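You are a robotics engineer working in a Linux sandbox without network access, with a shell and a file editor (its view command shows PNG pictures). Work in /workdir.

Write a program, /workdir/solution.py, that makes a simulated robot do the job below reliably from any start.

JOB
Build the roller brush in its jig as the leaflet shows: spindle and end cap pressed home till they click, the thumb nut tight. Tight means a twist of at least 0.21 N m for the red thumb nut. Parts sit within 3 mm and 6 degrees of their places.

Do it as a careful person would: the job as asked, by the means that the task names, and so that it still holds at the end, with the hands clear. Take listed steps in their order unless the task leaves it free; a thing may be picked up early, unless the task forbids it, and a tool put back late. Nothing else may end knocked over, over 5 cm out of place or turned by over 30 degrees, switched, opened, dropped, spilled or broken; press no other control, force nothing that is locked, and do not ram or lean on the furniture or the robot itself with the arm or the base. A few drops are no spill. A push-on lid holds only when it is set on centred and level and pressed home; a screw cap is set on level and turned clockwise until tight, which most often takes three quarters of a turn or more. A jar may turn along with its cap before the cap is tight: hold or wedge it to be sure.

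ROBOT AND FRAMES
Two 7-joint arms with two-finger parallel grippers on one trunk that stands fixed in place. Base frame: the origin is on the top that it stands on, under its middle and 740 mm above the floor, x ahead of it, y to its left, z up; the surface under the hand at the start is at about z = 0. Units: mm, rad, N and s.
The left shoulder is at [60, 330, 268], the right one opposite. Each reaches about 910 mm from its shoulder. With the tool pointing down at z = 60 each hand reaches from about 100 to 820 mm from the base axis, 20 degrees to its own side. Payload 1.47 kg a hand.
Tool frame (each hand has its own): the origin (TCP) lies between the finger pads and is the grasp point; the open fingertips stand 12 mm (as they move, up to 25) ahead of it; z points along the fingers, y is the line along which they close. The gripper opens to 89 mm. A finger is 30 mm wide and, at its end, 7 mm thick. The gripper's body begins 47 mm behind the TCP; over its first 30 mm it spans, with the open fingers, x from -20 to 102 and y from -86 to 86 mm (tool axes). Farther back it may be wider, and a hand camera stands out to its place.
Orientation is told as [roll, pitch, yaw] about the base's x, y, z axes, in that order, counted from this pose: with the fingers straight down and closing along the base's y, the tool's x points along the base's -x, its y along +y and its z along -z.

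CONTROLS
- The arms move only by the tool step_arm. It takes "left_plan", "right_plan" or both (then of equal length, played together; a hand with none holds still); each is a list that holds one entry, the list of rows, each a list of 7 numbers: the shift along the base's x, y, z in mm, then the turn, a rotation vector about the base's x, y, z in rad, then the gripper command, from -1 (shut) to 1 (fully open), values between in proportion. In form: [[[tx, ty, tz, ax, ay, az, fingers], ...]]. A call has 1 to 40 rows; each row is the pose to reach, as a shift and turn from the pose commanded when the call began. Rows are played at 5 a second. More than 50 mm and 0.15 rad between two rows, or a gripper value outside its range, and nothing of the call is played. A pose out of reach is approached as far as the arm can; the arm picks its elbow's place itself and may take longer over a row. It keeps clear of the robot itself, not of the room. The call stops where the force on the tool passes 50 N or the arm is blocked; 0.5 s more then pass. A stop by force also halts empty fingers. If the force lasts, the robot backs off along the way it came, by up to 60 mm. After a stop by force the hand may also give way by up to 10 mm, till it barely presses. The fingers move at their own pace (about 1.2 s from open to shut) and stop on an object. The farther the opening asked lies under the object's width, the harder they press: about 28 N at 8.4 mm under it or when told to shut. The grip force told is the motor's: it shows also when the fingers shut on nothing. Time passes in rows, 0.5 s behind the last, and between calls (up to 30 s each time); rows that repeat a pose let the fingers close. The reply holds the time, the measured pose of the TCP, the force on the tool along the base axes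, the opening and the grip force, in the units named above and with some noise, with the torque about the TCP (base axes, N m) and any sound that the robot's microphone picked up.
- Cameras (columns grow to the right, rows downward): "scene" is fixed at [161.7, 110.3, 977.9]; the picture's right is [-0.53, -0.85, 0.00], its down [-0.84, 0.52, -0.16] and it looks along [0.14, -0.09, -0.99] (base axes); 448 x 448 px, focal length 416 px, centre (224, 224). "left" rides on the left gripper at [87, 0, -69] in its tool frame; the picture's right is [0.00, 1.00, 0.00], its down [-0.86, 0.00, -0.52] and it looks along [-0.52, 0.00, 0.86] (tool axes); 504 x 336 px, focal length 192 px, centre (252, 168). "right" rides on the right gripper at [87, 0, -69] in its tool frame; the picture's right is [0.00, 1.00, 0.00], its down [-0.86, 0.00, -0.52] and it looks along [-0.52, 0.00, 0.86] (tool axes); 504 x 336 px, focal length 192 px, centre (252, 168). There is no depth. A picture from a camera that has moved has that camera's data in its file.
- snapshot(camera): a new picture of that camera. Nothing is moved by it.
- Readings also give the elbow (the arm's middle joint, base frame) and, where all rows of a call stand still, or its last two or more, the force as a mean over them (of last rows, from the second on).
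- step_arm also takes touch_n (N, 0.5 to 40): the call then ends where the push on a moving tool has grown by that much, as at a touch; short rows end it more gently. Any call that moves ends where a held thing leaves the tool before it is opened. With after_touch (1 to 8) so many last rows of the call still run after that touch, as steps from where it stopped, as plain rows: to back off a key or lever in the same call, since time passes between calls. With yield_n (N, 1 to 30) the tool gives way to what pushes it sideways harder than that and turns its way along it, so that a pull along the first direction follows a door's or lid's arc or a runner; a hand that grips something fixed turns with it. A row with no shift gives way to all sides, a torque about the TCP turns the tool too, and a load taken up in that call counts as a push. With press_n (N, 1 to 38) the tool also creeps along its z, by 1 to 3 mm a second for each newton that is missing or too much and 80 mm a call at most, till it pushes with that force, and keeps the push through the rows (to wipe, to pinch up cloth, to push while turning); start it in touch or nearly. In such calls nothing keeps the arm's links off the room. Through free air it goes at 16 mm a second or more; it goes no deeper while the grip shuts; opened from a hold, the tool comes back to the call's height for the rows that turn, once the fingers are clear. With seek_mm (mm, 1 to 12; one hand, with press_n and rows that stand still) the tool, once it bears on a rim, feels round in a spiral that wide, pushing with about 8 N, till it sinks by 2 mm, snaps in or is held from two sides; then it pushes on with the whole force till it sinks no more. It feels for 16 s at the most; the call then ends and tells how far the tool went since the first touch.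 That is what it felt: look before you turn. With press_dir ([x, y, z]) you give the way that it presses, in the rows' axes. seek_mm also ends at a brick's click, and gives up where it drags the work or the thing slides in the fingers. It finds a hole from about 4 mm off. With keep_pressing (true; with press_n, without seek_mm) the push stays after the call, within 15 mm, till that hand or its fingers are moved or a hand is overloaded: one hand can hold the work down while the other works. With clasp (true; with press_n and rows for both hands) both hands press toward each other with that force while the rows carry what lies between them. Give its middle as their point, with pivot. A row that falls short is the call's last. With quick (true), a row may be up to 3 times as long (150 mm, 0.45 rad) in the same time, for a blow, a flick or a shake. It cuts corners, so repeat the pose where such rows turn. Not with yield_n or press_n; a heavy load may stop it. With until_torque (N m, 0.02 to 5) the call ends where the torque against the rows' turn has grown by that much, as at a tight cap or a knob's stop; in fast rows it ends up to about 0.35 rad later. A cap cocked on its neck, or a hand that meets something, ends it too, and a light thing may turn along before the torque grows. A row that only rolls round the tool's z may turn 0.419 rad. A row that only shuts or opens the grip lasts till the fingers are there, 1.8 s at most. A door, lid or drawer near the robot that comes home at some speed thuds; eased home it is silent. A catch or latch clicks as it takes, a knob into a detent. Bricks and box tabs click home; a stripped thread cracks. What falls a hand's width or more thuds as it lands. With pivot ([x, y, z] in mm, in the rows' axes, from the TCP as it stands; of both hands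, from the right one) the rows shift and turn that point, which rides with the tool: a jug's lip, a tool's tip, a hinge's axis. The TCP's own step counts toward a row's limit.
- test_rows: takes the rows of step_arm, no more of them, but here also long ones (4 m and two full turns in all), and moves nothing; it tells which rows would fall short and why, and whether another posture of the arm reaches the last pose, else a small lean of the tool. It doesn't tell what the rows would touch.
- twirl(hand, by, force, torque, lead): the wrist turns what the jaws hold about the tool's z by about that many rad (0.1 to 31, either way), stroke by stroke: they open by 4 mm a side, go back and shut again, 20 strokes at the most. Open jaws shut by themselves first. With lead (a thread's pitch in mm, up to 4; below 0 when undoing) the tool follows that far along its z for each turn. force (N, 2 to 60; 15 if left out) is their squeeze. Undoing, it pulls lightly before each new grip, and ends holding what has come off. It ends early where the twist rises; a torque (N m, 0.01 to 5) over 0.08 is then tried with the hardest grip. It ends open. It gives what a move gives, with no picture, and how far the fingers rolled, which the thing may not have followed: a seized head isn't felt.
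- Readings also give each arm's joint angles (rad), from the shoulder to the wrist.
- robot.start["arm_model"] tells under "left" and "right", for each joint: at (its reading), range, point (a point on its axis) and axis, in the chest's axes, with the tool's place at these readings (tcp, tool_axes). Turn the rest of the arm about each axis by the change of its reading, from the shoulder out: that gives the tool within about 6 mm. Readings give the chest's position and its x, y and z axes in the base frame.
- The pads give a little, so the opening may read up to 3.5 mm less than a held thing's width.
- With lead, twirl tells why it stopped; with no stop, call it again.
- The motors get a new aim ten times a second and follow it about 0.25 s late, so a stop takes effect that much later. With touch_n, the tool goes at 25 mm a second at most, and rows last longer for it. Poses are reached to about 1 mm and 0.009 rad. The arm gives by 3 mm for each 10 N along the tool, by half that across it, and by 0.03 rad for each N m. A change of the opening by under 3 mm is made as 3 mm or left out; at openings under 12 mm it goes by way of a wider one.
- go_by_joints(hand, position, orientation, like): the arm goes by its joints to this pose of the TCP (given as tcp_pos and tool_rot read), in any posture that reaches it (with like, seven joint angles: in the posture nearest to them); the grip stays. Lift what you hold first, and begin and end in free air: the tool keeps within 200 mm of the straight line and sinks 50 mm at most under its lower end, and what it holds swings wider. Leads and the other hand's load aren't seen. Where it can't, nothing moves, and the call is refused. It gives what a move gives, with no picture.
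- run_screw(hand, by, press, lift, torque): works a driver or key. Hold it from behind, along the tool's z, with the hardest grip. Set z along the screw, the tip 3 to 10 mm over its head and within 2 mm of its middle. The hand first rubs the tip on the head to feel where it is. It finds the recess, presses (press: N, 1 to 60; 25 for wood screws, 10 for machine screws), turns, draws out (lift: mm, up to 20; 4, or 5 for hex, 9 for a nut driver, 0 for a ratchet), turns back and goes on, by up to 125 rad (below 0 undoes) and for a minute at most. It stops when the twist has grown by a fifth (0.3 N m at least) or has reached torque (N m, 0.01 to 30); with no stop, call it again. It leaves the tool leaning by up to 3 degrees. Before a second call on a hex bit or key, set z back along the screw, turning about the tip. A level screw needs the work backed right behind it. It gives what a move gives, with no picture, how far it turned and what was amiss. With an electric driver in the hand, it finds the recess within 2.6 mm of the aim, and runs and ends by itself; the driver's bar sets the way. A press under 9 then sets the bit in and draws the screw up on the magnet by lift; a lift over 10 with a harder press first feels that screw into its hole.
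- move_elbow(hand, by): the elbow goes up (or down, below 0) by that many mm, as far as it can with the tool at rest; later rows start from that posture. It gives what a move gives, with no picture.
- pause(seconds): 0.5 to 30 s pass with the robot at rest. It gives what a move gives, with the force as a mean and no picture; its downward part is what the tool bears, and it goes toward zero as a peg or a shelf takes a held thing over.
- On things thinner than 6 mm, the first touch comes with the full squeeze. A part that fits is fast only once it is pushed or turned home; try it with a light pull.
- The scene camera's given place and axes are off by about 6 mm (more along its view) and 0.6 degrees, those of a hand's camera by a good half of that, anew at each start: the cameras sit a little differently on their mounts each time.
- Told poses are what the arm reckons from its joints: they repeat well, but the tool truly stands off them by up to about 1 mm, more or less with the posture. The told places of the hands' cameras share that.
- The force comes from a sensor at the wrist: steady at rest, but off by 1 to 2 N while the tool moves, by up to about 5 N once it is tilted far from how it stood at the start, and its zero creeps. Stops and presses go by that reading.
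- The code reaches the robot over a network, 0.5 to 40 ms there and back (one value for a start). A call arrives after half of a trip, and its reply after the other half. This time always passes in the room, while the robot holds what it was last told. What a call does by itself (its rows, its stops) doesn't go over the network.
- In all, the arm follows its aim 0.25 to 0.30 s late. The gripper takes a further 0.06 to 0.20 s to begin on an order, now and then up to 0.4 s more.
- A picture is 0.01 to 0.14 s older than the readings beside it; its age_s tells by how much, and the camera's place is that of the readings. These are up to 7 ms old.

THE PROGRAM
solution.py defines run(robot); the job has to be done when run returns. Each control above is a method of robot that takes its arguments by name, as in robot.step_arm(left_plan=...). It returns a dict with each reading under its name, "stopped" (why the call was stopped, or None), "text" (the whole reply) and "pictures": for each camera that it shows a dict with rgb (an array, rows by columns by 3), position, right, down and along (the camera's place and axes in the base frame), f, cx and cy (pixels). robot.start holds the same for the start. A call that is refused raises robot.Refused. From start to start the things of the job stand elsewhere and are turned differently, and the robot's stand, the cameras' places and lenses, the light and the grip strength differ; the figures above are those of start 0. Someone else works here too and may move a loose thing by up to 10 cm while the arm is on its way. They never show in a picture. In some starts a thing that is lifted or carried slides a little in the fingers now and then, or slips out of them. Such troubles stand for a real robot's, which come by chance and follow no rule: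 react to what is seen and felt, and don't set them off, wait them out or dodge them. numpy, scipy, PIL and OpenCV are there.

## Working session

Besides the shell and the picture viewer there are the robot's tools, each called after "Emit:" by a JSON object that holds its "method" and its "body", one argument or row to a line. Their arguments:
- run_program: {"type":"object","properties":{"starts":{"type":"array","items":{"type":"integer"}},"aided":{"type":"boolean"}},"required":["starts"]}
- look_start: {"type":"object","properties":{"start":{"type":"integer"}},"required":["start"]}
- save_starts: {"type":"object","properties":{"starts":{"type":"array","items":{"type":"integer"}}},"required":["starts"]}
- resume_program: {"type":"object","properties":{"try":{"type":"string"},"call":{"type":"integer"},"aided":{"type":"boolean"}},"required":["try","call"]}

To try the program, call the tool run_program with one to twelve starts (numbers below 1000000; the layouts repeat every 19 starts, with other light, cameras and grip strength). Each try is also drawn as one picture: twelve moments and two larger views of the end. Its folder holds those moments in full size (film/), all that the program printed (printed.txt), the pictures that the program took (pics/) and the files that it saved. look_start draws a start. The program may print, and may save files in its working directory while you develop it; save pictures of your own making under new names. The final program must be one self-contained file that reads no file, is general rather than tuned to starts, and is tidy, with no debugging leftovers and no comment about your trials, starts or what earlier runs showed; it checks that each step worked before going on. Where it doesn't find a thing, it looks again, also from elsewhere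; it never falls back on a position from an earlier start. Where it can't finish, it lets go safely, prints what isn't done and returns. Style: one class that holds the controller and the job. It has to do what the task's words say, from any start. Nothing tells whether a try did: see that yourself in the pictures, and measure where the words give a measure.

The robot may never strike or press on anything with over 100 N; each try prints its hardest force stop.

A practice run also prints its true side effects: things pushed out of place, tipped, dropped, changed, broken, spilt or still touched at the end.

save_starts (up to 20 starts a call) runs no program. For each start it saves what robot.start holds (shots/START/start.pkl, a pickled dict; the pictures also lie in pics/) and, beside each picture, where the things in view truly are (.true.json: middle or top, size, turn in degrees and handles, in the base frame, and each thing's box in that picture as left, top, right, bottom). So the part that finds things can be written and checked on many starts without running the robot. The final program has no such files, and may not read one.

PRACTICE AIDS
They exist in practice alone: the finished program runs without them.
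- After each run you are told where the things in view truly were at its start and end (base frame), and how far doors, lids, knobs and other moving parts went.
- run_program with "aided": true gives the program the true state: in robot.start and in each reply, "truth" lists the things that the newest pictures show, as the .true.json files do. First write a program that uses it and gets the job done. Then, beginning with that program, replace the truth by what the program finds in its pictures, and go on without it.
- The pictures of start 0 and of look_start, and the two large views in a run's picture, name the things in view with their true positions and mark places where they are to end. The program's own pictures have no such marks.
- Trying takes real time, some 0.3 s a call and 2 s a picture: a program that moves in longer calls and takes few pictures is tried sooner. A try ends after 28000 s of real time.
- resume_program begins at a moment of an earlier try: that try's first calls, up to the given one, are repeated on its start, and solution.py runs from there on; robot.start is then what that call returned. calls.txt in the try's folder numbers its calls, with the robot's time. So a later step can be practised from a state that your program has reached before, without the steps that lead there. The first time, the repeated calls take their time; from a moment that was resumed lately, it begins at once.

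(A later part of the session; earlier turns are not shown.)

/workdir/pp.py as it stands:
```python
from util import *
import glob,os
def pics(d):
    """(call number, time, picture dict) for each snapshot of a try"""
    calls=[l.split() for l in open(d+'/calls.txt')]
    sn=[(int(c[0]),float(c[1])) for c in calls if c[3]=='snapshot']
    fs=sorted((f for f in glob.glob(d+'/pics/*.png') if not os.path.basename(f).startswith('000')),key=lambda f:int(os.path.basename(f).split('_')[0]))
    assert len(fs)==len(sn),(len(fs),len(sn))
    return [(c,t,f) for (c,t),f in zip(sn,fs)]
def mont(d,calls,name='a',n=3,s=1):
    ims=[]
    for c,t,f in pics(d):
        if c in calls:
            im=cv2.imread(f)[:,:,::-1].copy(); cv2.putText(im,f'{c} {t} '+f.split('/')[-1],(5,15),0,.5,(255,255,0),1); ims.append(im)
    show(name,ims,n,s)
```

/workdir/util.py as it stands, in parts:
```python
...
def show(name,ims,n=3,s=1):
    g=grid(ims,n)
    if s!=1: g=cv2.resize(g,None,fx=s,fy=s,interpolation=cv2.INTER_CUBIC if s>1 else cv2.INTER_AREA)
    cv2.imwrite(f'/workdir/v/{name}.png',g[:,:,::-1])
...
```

Emit:
{"method": "run_program", "body": {
  "starts": [210,211,212,213,214,215,216,217,218,219]
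}}

```text
start 210: the program ran to its end; ended at 1334 s after 639 calls; force stops 0; side effects: none; picture: runs/069_start210/film.png
truly, at the start (base frame, mm): guard disc middle [269.0, 216.0, 4.0], turned 66.0 degrees; green bristle ring middle [37.0, 203.0, 10.0], turned -142.0 degrees; brush spacer middle [445.0, -161.0, 5.0], turned 17.0 degrees; blue bristle ring middle [185.0, 312.0, 10.0], turned -96.0 degrees; brush spacer middle [155.0, 224.0, 5.0], turned 139.0 degrees; orange fin ring middle [396.0, 195.0, 10.0], turned -1.0 degrees; brush spacer middle [233.0, 36.0, 5.0], turned -124.0 degrees; blue bristle ring middle [391.0, 401.0, 10.0], turned 94.0 degrees; brush spacer middle [264.0, -81.0, 5.0], turned -117.0 degrees; green bristle ring middle [303.0, 372.0, 10.0], turned -11.0 degrees; guard disc middle [416.0, 54.0, 4.0], turned 47.0 degrees; ball bearing middle [353.0, -33.0, 40.0], turned -92.0 degrees; brush spindle middle [350.0, -93.0, 112.0], turned -92.0 degrees; red thumb nut middle [99.0, 112.0, 6.0], turned 10.0 degrees; black end cap middle [205.0, -51.0, 10.0], turned 79.0 degrees; roller brush leaflet middle [600.0, 32.0, 133.0], turned -93.0 degrees
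truly, at the end (base frame, mm): green bristle ring middle [310.0, 110.0, 173.0], turned -29.0 degrees; blue bristle ring middle [310.0, 110.0, 83.0], turned -89.0 degrees; orange fin ring middle [310.0, 110.0, 113.0], turned -30.0 degrees; blue bristle ring middle [310.0, 110.0, 143.0], turned 90.0 degrees; green bristle ring middle [310.0, 110.0, 53.0], turned -29.0 degrees; guard disc middle [310.0, 110.0, 187.0], turned 40.0 degrees; red thumb nut middle [310.0, 110.0, 197.0], turned 99.0 degrees; black end cap middle [310.0, 110.0, 215.0], turned 68.0 degrees; green bottle middle [370.0, -340.0, 61.0], turned -90.0 degrees; blue bottle middle [290.0, -340.0, 61.0], turned -90.0 degrees; dip tube middle [358.0, -250.0, 71.0], turned -90.0 degrees; yellow bottle middle [450.0, -340.0, 61.0], turned -90.0 degrees; dip tube middle [415.0, -250.0, 71.0], turned -90.0 degrees; blue neck ring middle [205.0, -454.0, 5.0], turned -90.0 degrees; dip tube middle [472.0, -250.0, 71.0], turned -90.0 degrees; yellow neck ring middle [205.0, -386.0, 5.0], turned -90.0 degrees
Setback: the orange sticks.
Setback: the blue slipped out of the fingers.
Setback: the spacer slipped out of the fingers.
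The brush is built.

start 211: the program ran to its end; ended at 959 s after 449 calls; force stops 0; side effects: none; picture: runs/069_start211/film.png
truly, at the start (base frame, mm): guard disc middle [263.0, 64.0, 4.0], turned -144.0 degrees; green bristle ring middle [321.0, 282.0, 10.0], turned 74.0 degrees; brush spacer middle [290.0, -90.0, 5.0], turned 62.0 degrees; blue bristle ring middle [326.0, 168.0, 10.0], turned 40.0 degrees; brush spacer middle [168.0, -21.0, 5.0], turned 152.0 degrees; orange fin ring middle [417.0, 168.0, 10.0], turned 68.0 degrees; brush spacer middle [287.0, -277.0, 5.0], turned 132.0 degrees; blue bristle ring middle [106.0, 178.0, 10.0], turned -112.0 degrees; brush spacer middle [356.0, -123.0, 5.0], turned -136.0 degrees; green bristle ring middle [446.0, 274.0, 10.0], turned 74.0 degrees; guard disc middle [483.0, 12.0, 4.0], turned 72.0 degrees; ball bearing middle [430.0, -178.0, 40.0], turned -90.0 degrees; brush spindle middle [430.0, -238.0, 112.0], turned -90.0 degrees; red thumb nut middle [463.0, -63.0, 6.0], turned -54.0 degrees; black end cap middle [258.0, -187.0, 10.0], turned -27.0 degrees; dip tube middle [408.0, -350.0, 71.0], turned -90.0 degrees
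truly, at the end (base frame, mm): guard disc middle [359.0, 10.0, 39.0], turned -147.0 degrees; green bristle ring middle [360.0, 10.0, 53.0], turned 90.0 degrees; brush spacer middle [359.0, 10.0, 68.0], turned 60.0 degrees; blue bristle ring middle [360.0, 10.0, 83.0], turned 30.0 degrees; brush spacer middle [360.0, 10.0, 128.0], turned 133.0 degrees; orange fin ring middle [360.0, 10.0, 113.0], turned 90.0 degrees; brush spacer middle [360.0, 10.0, 158.0], turned 129.0 degrees; blue bristle ring middle [360.0, 10.0, 143.0], turned -90.0 degrees; brush spacer middle [360.0, 10.0, 98.0], turned -120.0 degrees; green bristle ring middle [360.0, 10.0, 173.0], turned 90.0 degrees; guard disc middle [360.0, 10.0, 187.0], turned 72.0 degrees; ball bearing middle [360.0, 10.0, 206.0], turned -90.0 degrees; brush spindle middle [360.0, 10.0, 114.0], turned -90.0 degrees; red thumb nut middle [360.0, 10.0, 197.0], turned -70.0 degrees; black end cap middle [360.0, 10.0, 215.0], turned -26.0 degrees; dip tube middle [408.0, -350.0, 71.0], turned -90.0 degrees
The brush is built.

start 212: the program ran to its end; ended at 1027 s after 487 calls; force stops 0; side effects: none; picture: runs/069_start212/film.png
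truly, at the start (base frame, mm): guard disc middle [107.0, 189.0, 4.0], turned 105.0 degrees; green bristle ring middle [247.0, 484.0, 10.0], turned -125.0 degrees; brush spacer middle [220.0, 24.0, 5.0], turned 15.0 degrees; blue bristle ring middle [421.0, 303.0, 10.0], turned 52.0 degrees; brush spacer middle [438.0, 135.0, 5.0], turned -152.0 degrees; orange fin ring middle [514.0, 315.0, 10.0], turned 17.0 degrees; brush spacer middle [419.0, 193.0, 5.0], turned 153.0 degrees; blue bristle ring middle [513.0, 181.0, 10.0], turned -137.0 degrees; brush spacer middle [335.0, 315.0, 5.0], turned -166.0 degrees; green bristle ring middle [329.0, 443.0, 10.0], turned -98.0 degrees; guard disc middle [517.0, 73.0, 4.0], turned 87.0 degrees; ball bearing middle [455.0, -16.0, 40.0], turned -79.0 degrees; brush spindle middle [466.0, -75.0, 112.0], turned -79.0 degrees; red thumb nut middle [340.0, -54.0, 6.0], turned 121.0 degrees; black end cap middle [282.0, 57.0, 10.0], turned 1.0 degrees; spindle block middle [462.0, -50.0, 21.0], turned -79.0 degrees
truly, at the end (base frame, mm): guard disc middle [360.0, 160.0, 187.0], turned 121.0 degrees; green bristle ring middle [360.0, 160.0, 173.0], turned -151.0 degrees; brush spacer middle [360.0, 160.0, 158.0], turned 42.0 degrees; blue bristle ring middle [360.0, 160.0, 143.0], turned 29.0 degrees; brush spacer middle [360.0, 160.0, 68.0], turned -163.0 degrees; orange fin ring middle [360.0, 160.0, 113.0], turned 30.0 degrees; brush spacer middle [360.0, 160.0, 98.0], turned -141.0 degrees; blue bristle ring middle [360.0, 160.0, 83.0], turned -91.0 degrees; brush spacer middle [360.0, 160.0, 128.0], turned -164.0 degrees; green bristle ring middle [360.0, 160.0, 53.0], turned -91.0 degrees; guard disc middle [360.0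, 160.0, 39.0], turned -26.0 degrees; red thumb nut middle [360.0, 160.0, 197.0], turned 64.0 degrees; black end cap middle [360.0, 160.0, 215.0], turned 2.0 degrees; blue neck ring middle [255.0, -404.0, 5.0], turned -90.0 degrees; blue bottle middle [340.0, -290.0, 61.0], turned -90.0 degrees; green bottle middle [420.0, -290.0, 61.0], turned -90.0 degrees
The brush is built.

start 213: the program ran to its end; ended at 1283 s after 601 calls; force stops 0; side effects: none; picture: runs/069_start213/film.png
truly, at the start (base frame, mm): guard disc middle [391.0, 324.0, 4.0], turned -33.0 degrees; green bristle ring middle [61.0, 76.0, 10.0], turned 180.0 degrees; brush spacer middle [154.0, 193.0, 5.0], turned -177.0 degrees; blue bristle ring middle [201.0, 483.0, 10.0], turned 49.0 degrees; orange fin ring middle [480.0, 431.0, 10.0], turned -157.0 degrees; brush spacer middle [79.0, 170.0, 5.0], turned 149.0 degrees; blue bristle ring middle [172.0, 87.0, 10.0], turned 93.0 degrees; brush spacer middle [132.0, 0.0, 5.0], turned -4.0 degrees; green bristle ring middle [217.0, 392.0, 10.0], turned -31.0 degrees; guard disc middle [343.0, 74.0, 4.0], turned -11.0 degrees; ball bearing middle [323.0, -23.0, 40.0], turned -93.0 degrees; brush spindle middle [320.0, -83.0, 112.0], turned -93.0 degrees; red thumb nut middle [371.0, 199.0, 6.0], turned 30.0 degrees; black end cap middle [314.0, 159.0, 10.0], turned -91.0 degrees; dip tube middle [422.0, -200.0, 71.0], turned -90.0 degrees; sprayer leaflet middle [569.0, -500.0, 133.0], turned -90.0 degrees
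truly, at the end (base frame, mm): guard disc middle [260.0, 160.0, 187.0], turned -33.0 degrees; green bristle ring middle [260.0, 160.0, 53.0], turned 89.0 degrees; blue bristle ring middle [260.0, 160.0, 143.0], turned 28.0 degrees; orange fin ring middle [260.0, 160.0, 113.0], turned -151.0 degrees; blue bristle ring middle [260.0, 160.0, 83.0], turned 89.0 degrees; green bristle ring middle [260.0, 160.0, 173.0], turned -91.0 degrees; guard disc middle [260.0, 160.0, 39.0], turned 6.0 degrees; ball bearing middle [260.0, 160.0, 206.0], turned -89.0 degrees; brush spindle middle [260.0, 160.0, 114.0], turned -91.0 degrees; red thumb nut middle [260.0, 160.0, 197.0], turned -7.0 degrees; black end cap middle [260.0, 160.0, 215.0], turned -58.0 degrees; sprayer leaflet middle [569.0, -500.0, 133.0], turned -90.0 degrees; green bottle middle [320.0, -290.0, 61.0], turned -90.0 degrees; yellow bottle middle [400.0, -290.0, 61.0], turned -90.0 degrees; blue bottle middle [240.0, -290.0, 61.0], turned -90.0 degrees; dip tube middle [308.0, -200.0, 71.0], turned -90.0 degrees
Setback: the fingers didn't close on the spacer.
The brush is built.

start 214: the program ran to its end; ended at 1181 s after 538 calls; force stops 0; side effects: none; picture: runs/069_start214/film.png
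truly, at the start (base frame, mm): guard disc middle [421.0, 442.0, 4.0], turned 151.0 degrees; green bristle ring middle [304.0, 458.0, 10.0], turned -169.0 degrees; brush spacer middle [322.0, 71.0, 5.0], turned 97.0 degrees; blue bristle ring middle [99.0, 167.0, 10.0], turned 12.0 degrees; brush spacer middle [296.0, -11.0, 5.0], turned 178.0 degrees; orange fin ring middle [346.0, 188.0, 10.0], turned 22.0 degrees; brush spacer middle [342.0, 284.0, 5.0], turned -118.0 degrees; blue bristle ring middle [206.0, 256.0, 10.0], turned -122.0 degrees; brush spacer middle [118.0, -37.0, 5.0], turned 70.0 degrees; green bristle ring middle [231.0, 24.0, 10.0], turned 81.0 degrees; ball bearing middle [370.0, -5.0, 40.0], turned -90.0 degrees; brush spindle middle [370.0, -65.0, 112.0], turned -90.0 degrees; red thumb nut middle [119.0, 58.0, 6.0], turned 120.0 degrees; black end cap middle [164.0, -189.0, 10.0], turned 121.0 degrees; dip tube middle [422.0, -200.0, 71.0], turned -90.0 degrees; yellow bottle middle [400.0, -290.0, 61.0], turned -90.0 degrees
truly, at the end (base frame, mm): guard disc middle [259.0, 160.0, 39.0], turned 153.0 degrees; green bristle ring middle [260.0, 160.0, 173.0], turned -150.0 degrees; blue bristle ring middle [260.0, 160.0, 83.0], turned 29.0 degrees; orange fin ring middle [260.0, 160.0, 113.0], turned 29.0 degrees; blue bristle ring middle [260.0, 160.0, 143.0], turned -30.0 degrees; green bristle ring middle [260.0, 160.0, 53.0], turned 90.0 degrees; guard disc middle [260.0, 160.0, 187.0], turned 52.0 degrees; red thumb nut middle [260.0, 160.0, 197.0], turned 112.0 degrees; black end cap middle [260.0, 160.0, 215.0], turned 154.0 degrees; sprayer leaflet middle [569.0, -500.0, 133.0], turned -90.0 degrees; green bottle middle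 [320.0, -290.0, 61.0], turned -90.0 degrees; yellow bottle middle [400.0, -290.0, 61.0], turned -90.0 degrees; blue bottle middle [240.0, -290.0, 61.0], turned -90.0 degrees; dip tube middle [308.0, -200.0, 71.0], turned -90.0 degrees; dip tube middle [365.0, -200.0, 71.0], turned -90.0 degrees; blue neck ring middle [155.0, -404.0, 5.0], turned -90.0 degrees
Setback: the left hand didn't get down to the disc.
The brush is built.

start 215: the program ran to its end; ended at 1047 s after 477 calls; force stops 0; side effects: none; picture: runs/069_start215/film.png
truly, at the start (base frame, mm): guard disc middle [453.0, 391.0, 4.0], turned -74.0 degrees; green bristle ring middle [317.0, -4.0, 10.0], turned -34.0 degrees; brush spacer middle [416.0, 58.0, 5.0], turned 162.0 degrees; blue bristle ring middle [331.0, 327.0, 10.0], turned -3.0 degrees; brush spacer middle [335.0, -111.0, 5.0], turned -5.0 degrees; orange fin ring middle [253.0, 344.0, 10.0], turned -83.0 degrees; brush spacer middle [251.0, -194.0, 5.0], turned 163.0 degrees; blue bristle ring middle [334.0, 243.0, 10.0], turned 4.0 degrees; brush spacer middle [168.0, -19.0, 5.0], turned -120.0 degrees; green bristle ring middle [426.0, 287.0, 10.0], turned -34.0 degrees; guard disc middle [429.0, 154.0, 4.0], turned 54.0 degrees; ball bearing middle [478.0, -57.0, 40.0], turned -90.0 degrees; brush spindle middle [478.0, -117.0, 112.0], turned -90.0 degrees; red thumb nut middle [396.0, -47.0, 6.0], turned 85.0 degrees; black end cap middle [484.0, 78.0, 10.0], turned 34.0 degrees; dip tube middle [408.0, -250.0, 71.0], turned -90.0 degrees
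truly, at the end (base frame, mm): guard disc middle [360.0, 110.0, 187.0], turned -74.0 degrees; green bristle ring middle [360.0, 110.0, 53.0], turned -30.0 degrees; brush spacer middle [360.0, 110.0, 68.0], turned 142.0 degrees; blue bristle ring middle [360.0, 110.0, 143.0], turned -31.0 degrees; brush spacer middle [360.0, 110.0, 98.0], turned 0.0 degrees; orange fin ring middle [360.0, 110.0, 113.0], turned 30.0 degrees; brush spacer middle [360.0, 110.0, 158.0], turned -175.0 degrees; blue bristle ring middle [360.0, 110.0, 83.0], turned 30.0 degrees; brush spacer middle [360.0, 110.0, 128.0], turned -123.0 degrees; green bristle ring middle [360.0, 110.0, 173.0], turned -31.0 degrees; guard disc middle [360.0, 110.0, 39.0], turned 67.0 degrees; red thumb nut middle [360.0, 110.0, 197.0], turned 46.0 degrees; black end cap middle [360.0, 110.0, 215.0], turned 33.0 degrees; blue bottle middle [340.0, -340.0, 61.0], turned -90.0 degrees; green bottle middle [420.0, -340.0, 61.0], turned -90.0 degrees; blue neck ring middle [255.0, -454.0, 5.0], turned -90.0 degrees
Setback: the play of the blue wasn't felt.
The brush is built.

start 216: the program ran to its end; ended at 1098 s after 516 calls; force stops 0; side effects: none; picture: runs/069_start216/film.png
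truly, at the start (base frame, mm): guard disc middle [348.0, 385.0, 4.0], turned -115.0 degrees; green bristle ring middle [201.0, 36.0, 10.0], turned -105.0 degrees; brush spacer middle [164.0, 280.0, 5.0], turned -104.0 degrees; blue bristle ring middle [482.0, 445.0, 10.0], turned -55.0 degrees; brush spacer middle [417.0, -13.0, 5.0], turned 45.0 degrees; orange fin ring middle [392.0, 160.0, 10.0], turned -30.0 degrees; brush spacer middle [223.0, 151.0, 5.0], turned -68.0 degrees; blue bristle ring middle [256.0, 226.0, 10.0], turned 172.0 degrees; brush spacer middle [142.0, 193.0, 5.0], turned 145.0 degrees; green bristle ring middle [254.0, 309.0, 10.0], turned -109.0 degrees; guard disc middle [316.0, -10.0, 4.0], turned 116.0 degrees; ball bearing middle [409.0, -81.0, 40.0], turned -85.0 degrees; brush spindle middle [414.0, -141.0, 112.0], turned -85.0 degrees; black end cap middle [533.0, -158.0, 10.0], turned 54.0 degrees; roller brush leaflet middle [598.0, 114.0, 133.0], turned -88.0 degrees; spindle block middle [412.0, -116.0, 21.0], turned -85.0 degrees
truly, at the end (base frame, mm): guard disc middle [310.0, 110.0, 187.0], turned -114.0 degrees; green bristle ring middle [310.0, 110.0, 53.0], turned -91.0 degrees; blue bristle ring middle [310.0, 110.0, 143.0], turned -30.0 degrees; orange fin ring middle [310.0, 110.0, 113.0], turned -31.0 degrees; blue bristle ring middle [310.0, 110.0, 83.0], turned 149.0 degrees; green bristle ring middle [310.0, 110.0, 173.0], turned -91.0 degrees; guard disc middle [310.0, 110.0, 39.0], turned 121.0 degrees; brush spindle middle [310.0, 110.0, 114.0], turned -90.0 degrees; red thumb nut middle [310.0, 110.0, 197.0], turned 69.0 degrees; black end cap middle [310.0, 110.0, 215.0], turned 176.0 degrees; blue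 bottle middle [290.0, -340.0, 61.0], turned -90.0 degrees; green bottle middle [370.0, -340.0, 61.0], turned -90.0 degrees; dip tube middle [358.0, -250.0, 71.0], turned -90.0 degrees; yellow bottle middle [450.0, -340.0, 61.0], turned -90.0 degrees; dip tube middle [415.0, -250.0, 71.0], turned -90.0 degrees; blue neck ring middle [205.0, -454.0, 5.0], turned -90.0 degrees
The brush is built.

start 217: the program ran to its end; ended at 1198 s after 572 calls; force stops 0; side effects: none; picture: runs/069_start217/film.png
truly, at the start (base frame, mm): guard disc middle [443.0, 387.0, 4.0], turned 178.0 degrees; green bristle ring middle [120.0, 142.0, 10.0], turned 145.0 degrees; brush spacer middle [117.0, -59.0, 5.0], turned -113.0 degrees; blue bristle ring middle [253.0, 220.0, 10.0], turned 80.0 degrees; brush spacer middle [381.0, 21.0, 5.0], turned 70.0 degrees; orange fin ring middle [338.0, 95.0, 10.0], turned -90.0 degrees; brush spacer middle [423.0, 169.0, 5.0], turned -32.0 degrees; blue bristle ring middle [125.0, 242.0, 10.0], turned -26.0 degrees; brush spacer middle [237.0, 58.0, 5.0], turned 119.0 degrees; green bristle ring middle [304.0, 351.0, 10.0], turned 87.0 degrees; guard disc middle [499.0, 228.0, 4.0], turned -78.0 degrees; ball bearing middle [480.0, 52.0, 40.0], turned -83.0 degrees; brush spindle middle [488.0, -8.0, 112.0], turned -83.0 degrees; red thumb nut middle [513.0, 127.0, 6.0], turned 54.0 degrees; black end cap middle [420.0, 269.0, 10.0], turned 151.0 degrees; spindle block middle [485.0, 17.0, 21.0], turned -83.0 degrees
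truly, at the end (base frame, mm): guard disc middle [360.0, 209.0, 187.0], turned 177.0 degrees; green bristle ring middle [360.0, 210.0, 173.0], turned 149.0 degrees; brush spacer middle [360.0, 210.0, 158.0], turned -165.0 degrees; blue bristle ring middle [360.0, 210.0, 83.0], turned 90.0 degrees; brush spacer middle [360.0, 210.0, 98.0], turned 85.0 degrees; orange fin ring middle [360.0, 210.0, 113.0], turned -90.0 degrees; brush spacer middle [360.0, 210.0, 68.0], turned -34.0 degrees; blue bristle ring middle [360.0, 210.0, 143.0], turned -31.0 degrees; brush spacer middle [360.0, 210.0, 128.0], turned 141.0 degrees; green bristle ring middle [360.0, 210.0, 53.0], turned 90.0 degrees; guard disc middle [360.0, 210.0, 39.0], turned -41.0 degrees; red thumb nut middle [360.0, 210.0, 197.0], turned 19.0 degrees; black end cap middle [360.0, 210.0, 215.0], turned 162.0 degrees; blue neck ring middle [255.0, -354.0, 5.0], turned -90.0 degrees; blue bottle middle [340.0, -240.0, 61.0], turned -90.0 degrees; peg board middle [410.0, -695.0, 26.0], turned -90.0 degrees
Setback: the spacer slipped out of the fingers.
Setback: the fingers didn't close on the spacer.
The brush is built.

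start 218: the program ran to its end; ended at 1220 s after 567 calls; force stops 0; side effects: none; picture: runs/069_start218/film.png
truly, at the start (base frame, mm): guard disc middle [321.0, 521.0, 4.0], turned 153.0 degrees; brush spacer middle [417.0, 79.0, 5.0], turned -146.0 degrees; blue bristle ring middle [197.0, 474.0, 10.0], turned 178.0 degrees; brush spacer middle [32.0, 148.0, 5.0], turned 180.0 degrees; orange fin ring middle [340.0, 434.0, 10.0], turned 173.0 degrees; brush spacer middle [283.0, -126.0, 5.0], turned 152.0 degrees; blue bristle ring middle [342.0, 174.0, 10.0], turned -5.0 degrees; brush spacer middle [150.0, 41.0, 5.0], turned -90.0 degrees; green bristle ring middle [320.0, 276.0, 10.0], turned -150.0 degrees; guard disc middle [202.0, -85.0, 4.0], turned -159.0 degrees; ball bearing middle [370.0, -5.0, 40.0], turned -90.0 degrees; brush spindle middle [370.0, -65.0, 112.0], turned -90.0 degrees; red thumb nut middle [273.0, -24.0, 6.0], turned 134.0 degrees; black end cap middle [212.0, 25.0, 10.0], turned -180.0 degrees; dip tube middle [422.0, -200.0, 71.0], turned -90.0 degrees; sprayer leaflet middle [569.0, -500.0, 133.0], turned -90.0 degrees
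truly, at the end (base frame, mm): guard disc middle [260.0, 160.0, 187.0], turned 152.0 degrees; green bristle ring middle [260.0, 160.0, 173.0], turned -92.0 degrees; blue bristle ring middle [260.0, 160.0, 143.0], turned 149.0 degrees; orange fin ring middle [260.0, 160.0, 113.0], turned 149.0 degrees; blue bristle ring middle [260.0, 160.0, 83.0], turned -31.0 degrees; green bristle ring middle [260.0, 160.0, 53.0], turned -150.0 degrees; guard disc middle [260.0, 160.0, 39.0], turned -163.0 degrees; red thumb nut middle [260.0, 160.0, 197.0], turned 82.0 degrees; black end cap middle [260.0, 160.0, 215.0], turned -167.0 degrees; sprayer leaflet middle [569.0, -500.0, 133.0], turned -90.0 degrees; green bottle middle [320.0, -290.0, 61.0], turned -90.0 degrees; yellow bottle middle [400.0, -290.0, 61.0], turned -90.0 degrees; blue bottle middle [240.0, -290.0, 61.0], turned -90.0 degrees; dip tube middle [308.0, -200.0, 71.0], turned -90.0 degrees; dip tube middle [365.0, -200.0, 71.0], turned -90.0 degrees; blue neck ring middle [155.0, -404.0, 5.0], turned -90.0 degrees
Setback: the fingers didn't close on the disc.
The brush is built.

start 219: the program ran to its end; ended at 966 s after 458 calls; force stops 0; side effects: none; picture: runs/069_start219/film.png
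truly, at the start (base frame, mm): guard disc middle [425.0, 158.0, 4.0], turned -114.0 degrees; green bristle ring middle [532.0, 319.0, 10.0], turned 170.0 degrees; brush spacer middle [347.0, -120.0, 5.0], turned -153.0 degrees; blue bristle ring middle [202.0, 199.0, 10.0], turned 176.0 degrees; brush spacer middle [292.0, -87.0, 5.0], turned -85.0 degrees; orange fin ring middle [273.0, 349.0, 10.0], turned -102.0 degrees; brush spacer middle [439.0, 76.0, 5.0], turned 62.0 degrees; blue bristle ring middle [336.0, 223.0, 10.0], turned 24.0 degrees; brush spacer middle [223.0, -75.0, 5.0], turned -6.0 degrees; green bristle ring middle [289.0, 6.0, 10.0], turned 170.0 degrees; guard disc middle [284.0, 98.0, 4.0], turned 8.0 degrees; ball bearing middle [503.0, -88.0, 40.0], turned -102.0 degrees; brush spindle middle [490.0, -147.0, 112.0], turned -102.0 degrees; red thumb nut middle [160.0, 48.0, 6.0], turned 107.0 degrees; black end cap middle [329.0, -175.0, 10.0], turned 171.0 degrees; spindle block middle [495.0, -123.0, 21.0], turned -102.0 degrees
truly, at the end (base frame, mm): guard disc middle [360.0, 10.0, 187.0], turned -115.0 degrees; green bristle ring middle [360.0, 10.0, 173.0], turned 149.0 degrees; brush spacer middle [360.0, 10.0, 128.0], turned -152.0 degrees; blue bristle ring middle [360.0, 10.0, 143.0], turned 149.0 degrees; brush spacer middle [360.0, 10.0, 98.0], turned -82.0 degrees; orange fin ring middle [360.0, 10.0, 113.0], turned -90.0 degrees; brush spacer middle [360.0, 10.0, 68.0], turned 64.0 degrees; blue bristle ring middle [360.0, 10.0, 83.0], turned 30.0 degrees; brush spacer middle [360.0, 10.0, 158.0], turned -6.0 degrees; green bristle ring middle [360.0, 10.0, 53.0], turned 150.0 degrees; guard disc middle [360.0, 10.0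, 39.0], turned 3.0 degrees; ball bearing middle [360.0, 10.0, 206.0], turned -102.0 degrees; brush spindle middle [360.0, 10.0, 114.0], turned -90.0 degrees; red thumb nut middle [360.0, 10.0, 197.0], turned 78.0 degrees; black end cap middle [360.0, 10.0, 215.0], turned 170.0 degrees; dip tube middle [408.0, -350.0, 71.0], turned -90.0 degrees
The brush is built.
```

```bash
cd /workdir && cmp solution.py final.py && python3 - <<'EOF'
from pp import *
import json
for st in (213,214,217,218,215,210):
    d=f'runs/069_start{st}'
    calls=[l.split() for l in open(d+'/calls.txt')]
    print(st,[(c[0],c[1]) for c in calls if c[3]=='go_by_joints'])
print(os.listdir('runs/069_start213'))
EOF
```

```text
213 [('3', '8.4'), ('4', '15.0'), ('205', '365.0'), ('601', '1282.6')]
214 [('3', '8.3'), ('4', '11.9'), ('111', '166.2'), ('538', '1181.1')]
217 [('3', '8.1'), ('4', '10.8'), ('318', '563.5'), ('354', '621.3'), ('572', '1198.4')]
218 [('3', '8.2'), ('4', '11.4'), ('112', '165.9'), ('567', '1220.0')]
215 [('3', '8.2'), ('4', '10.8'), ('292', '530.1'), ('477', '1047.4')]
210 [('3', '8.0'), ('4', '10.5'), ('290', '507.1'), ('368', '645.9'), ('432', '763.7'), ('639', '1333.8')]
['film', 'calls.txt', 'solution.py', 'printed.txt', 'pics', 'film.png']
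```

View /workdir/runs/069_start210/film.png

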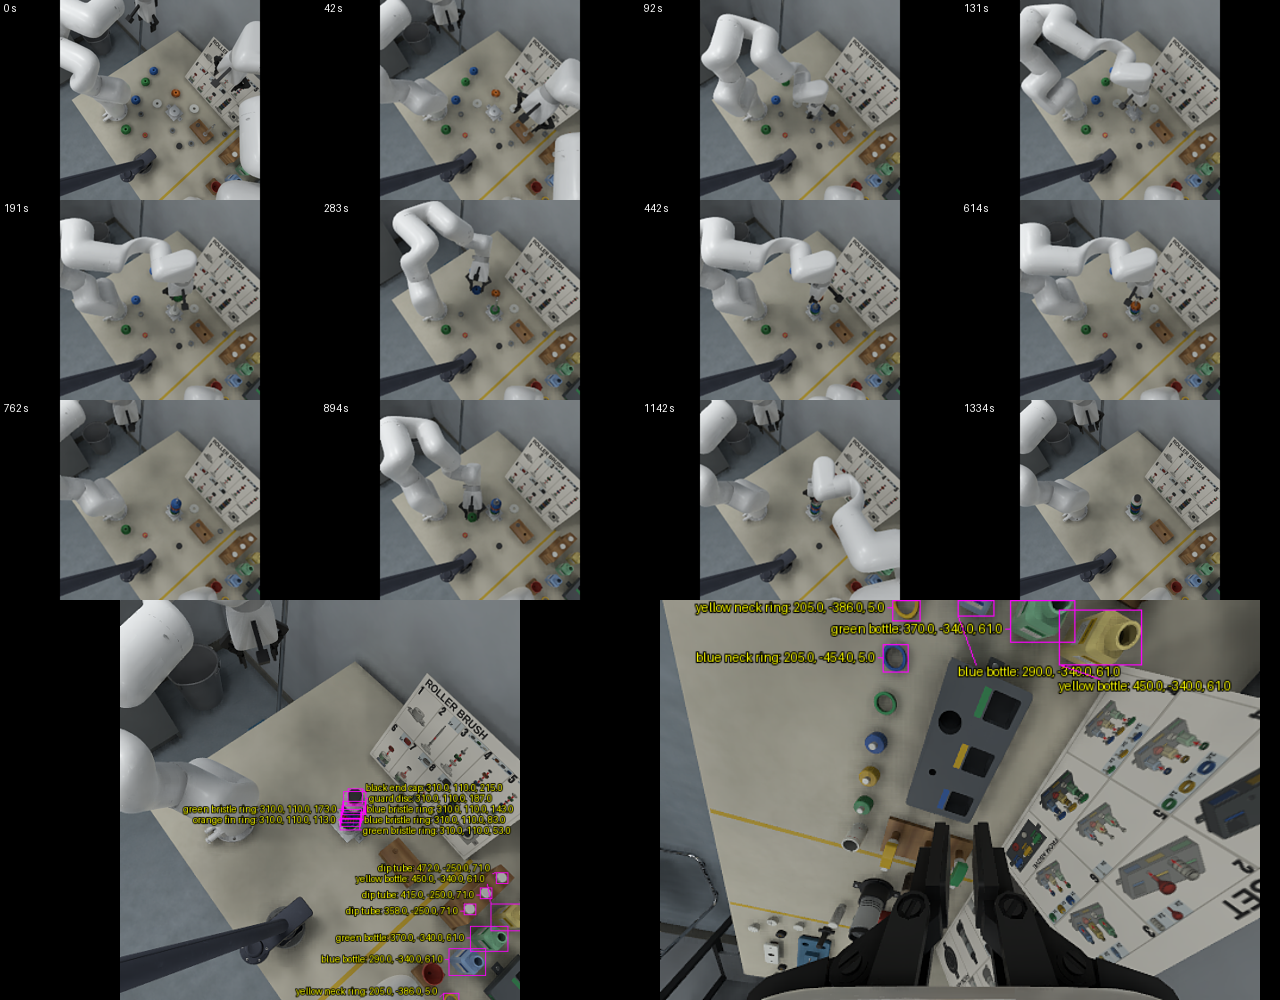

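```bash
cd /workdir && python3 - <<'EOF'
from pp import *
ims=[]
for st,k in ((213,205),(214,111),(217,354),(218,112)):
    d=f'runs/069_start{st}'
    P=pics(d)
    before=[p for p in P if p[0]<k][-1:]; after=[p for p in P if p[0]>k][8:9]
    for c,t,f in before+after:
        im=cv2.imread(f)[:,:,::-1].copy(); cv2.putText(im,f'{st} {c} {t} '+f.split('/')[-1],(5,15),0,.5,(255,255,0),1); ims.append(im)
show('a',ims[0::2]+ims[1::2],4,.8)
EOF
```

```text
(no output)
```

View /workdir/v/a.png

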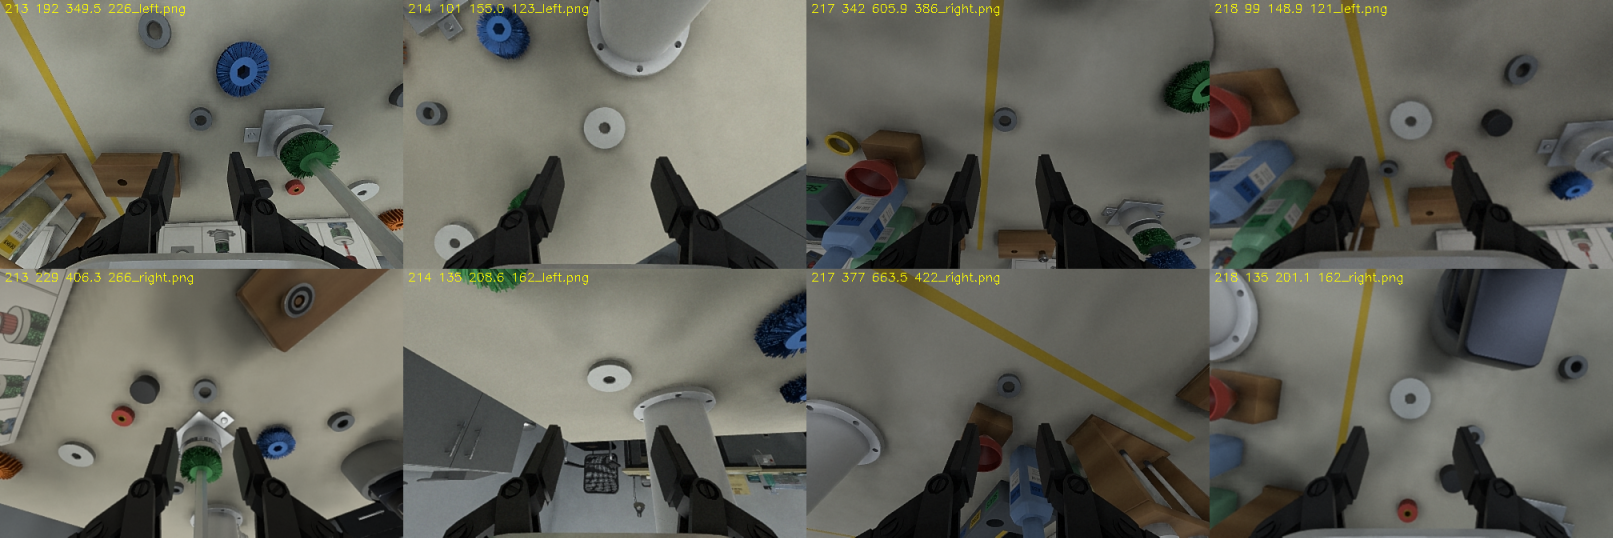

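```bash
cd /workdir && cat runs/0[3-6]*/printed.txt 2>/dev/null | grep -h "^Setback\|^Not done\|^The " | sed 's/stopped in row [0-9]*/stopped/' | cut -c1-90 | sort | uniq -c | sort -rn | head -40; grep -l "spindle slipped" runs/*/printed.txt; ls -d runs/0[3-6]* | wc -l
```

```text
     84 The brush is built.
     19 Setback: the fingers didn't close on the spacer.
      8 Setback: the spacer slipped out of the fingers.
      7 Setback: the nut didn't get tight.
      7 Setback: the fingers didn't close on the nut.
      5 Setback: the fingers didn't close on the disc.
      5 Setback: the bearing isn't where it was seen.
      5 Setback: no nut is to be seen.
      4 Setback: the right hand didn't get down to the bearing.
      4 Setback: the fingers didn't close on the green.
      4 Setback: the disc slipped out of the fingers.
      3 Setback: the left hand didn't get down to the disc.
      3 Setback: the fingers didn't close on the blue.
      3 Setback: no hand reaches the spacer.
      2 Setback: the right hand didn't get down to the blue.
      2 Setback: the nut slipped out of the fingers.
      2 Setback: the left hand didn't get down to the bearing.
      2 Setback: the green slipped out of the fingers.
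      2 Setback: the blue slipped out of the fingers.
      2 Setback: the bearing slipped out of the fingers.
      2 Not done. Still to be fitted: bearing, cap.
      1 Setback: the right hand didn't get down to the spacer.
      1 Setback: the right hand didn't get down to the nut.
      1 Setback: the right hand didn't get down to the green.
      1 Setback: the right hand didn't get down to the cap.
      1 Setback: the right arm stopped: stopped (right hand): the force on the tool passed its lim
      1 Setback: the right arm fell short.
      1 Setback: the play of the orange wasn't felt.
      1 Setback: the play of the blue wasn't felt.
      1 Setback: the orange sticks.
      1 Setback: the orange slipped out of the fingers.
      1 Setback: the nut lay upside down.
      1 Setback: the left hand didn't get down to the spacer.
      1 Setback: the left hand didn't get down to the orange.
      1 Setback: the left hand didn't get down to the green.
      1 Setback: the left arm stopped: stopped (left hand): the force on the tool passed its limit
      1 Setback: the left arm stopped: stopped (left hand): the arm was blocked (forearm on someth
      1 Setback: the cap lay upside down.
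      1 Setback: no spindle is to be seen.
      1 Not done. Still to be fitted: spacer, green, disc, nut, bearing, cap.
runs/022_start36/printed.txt
136
```

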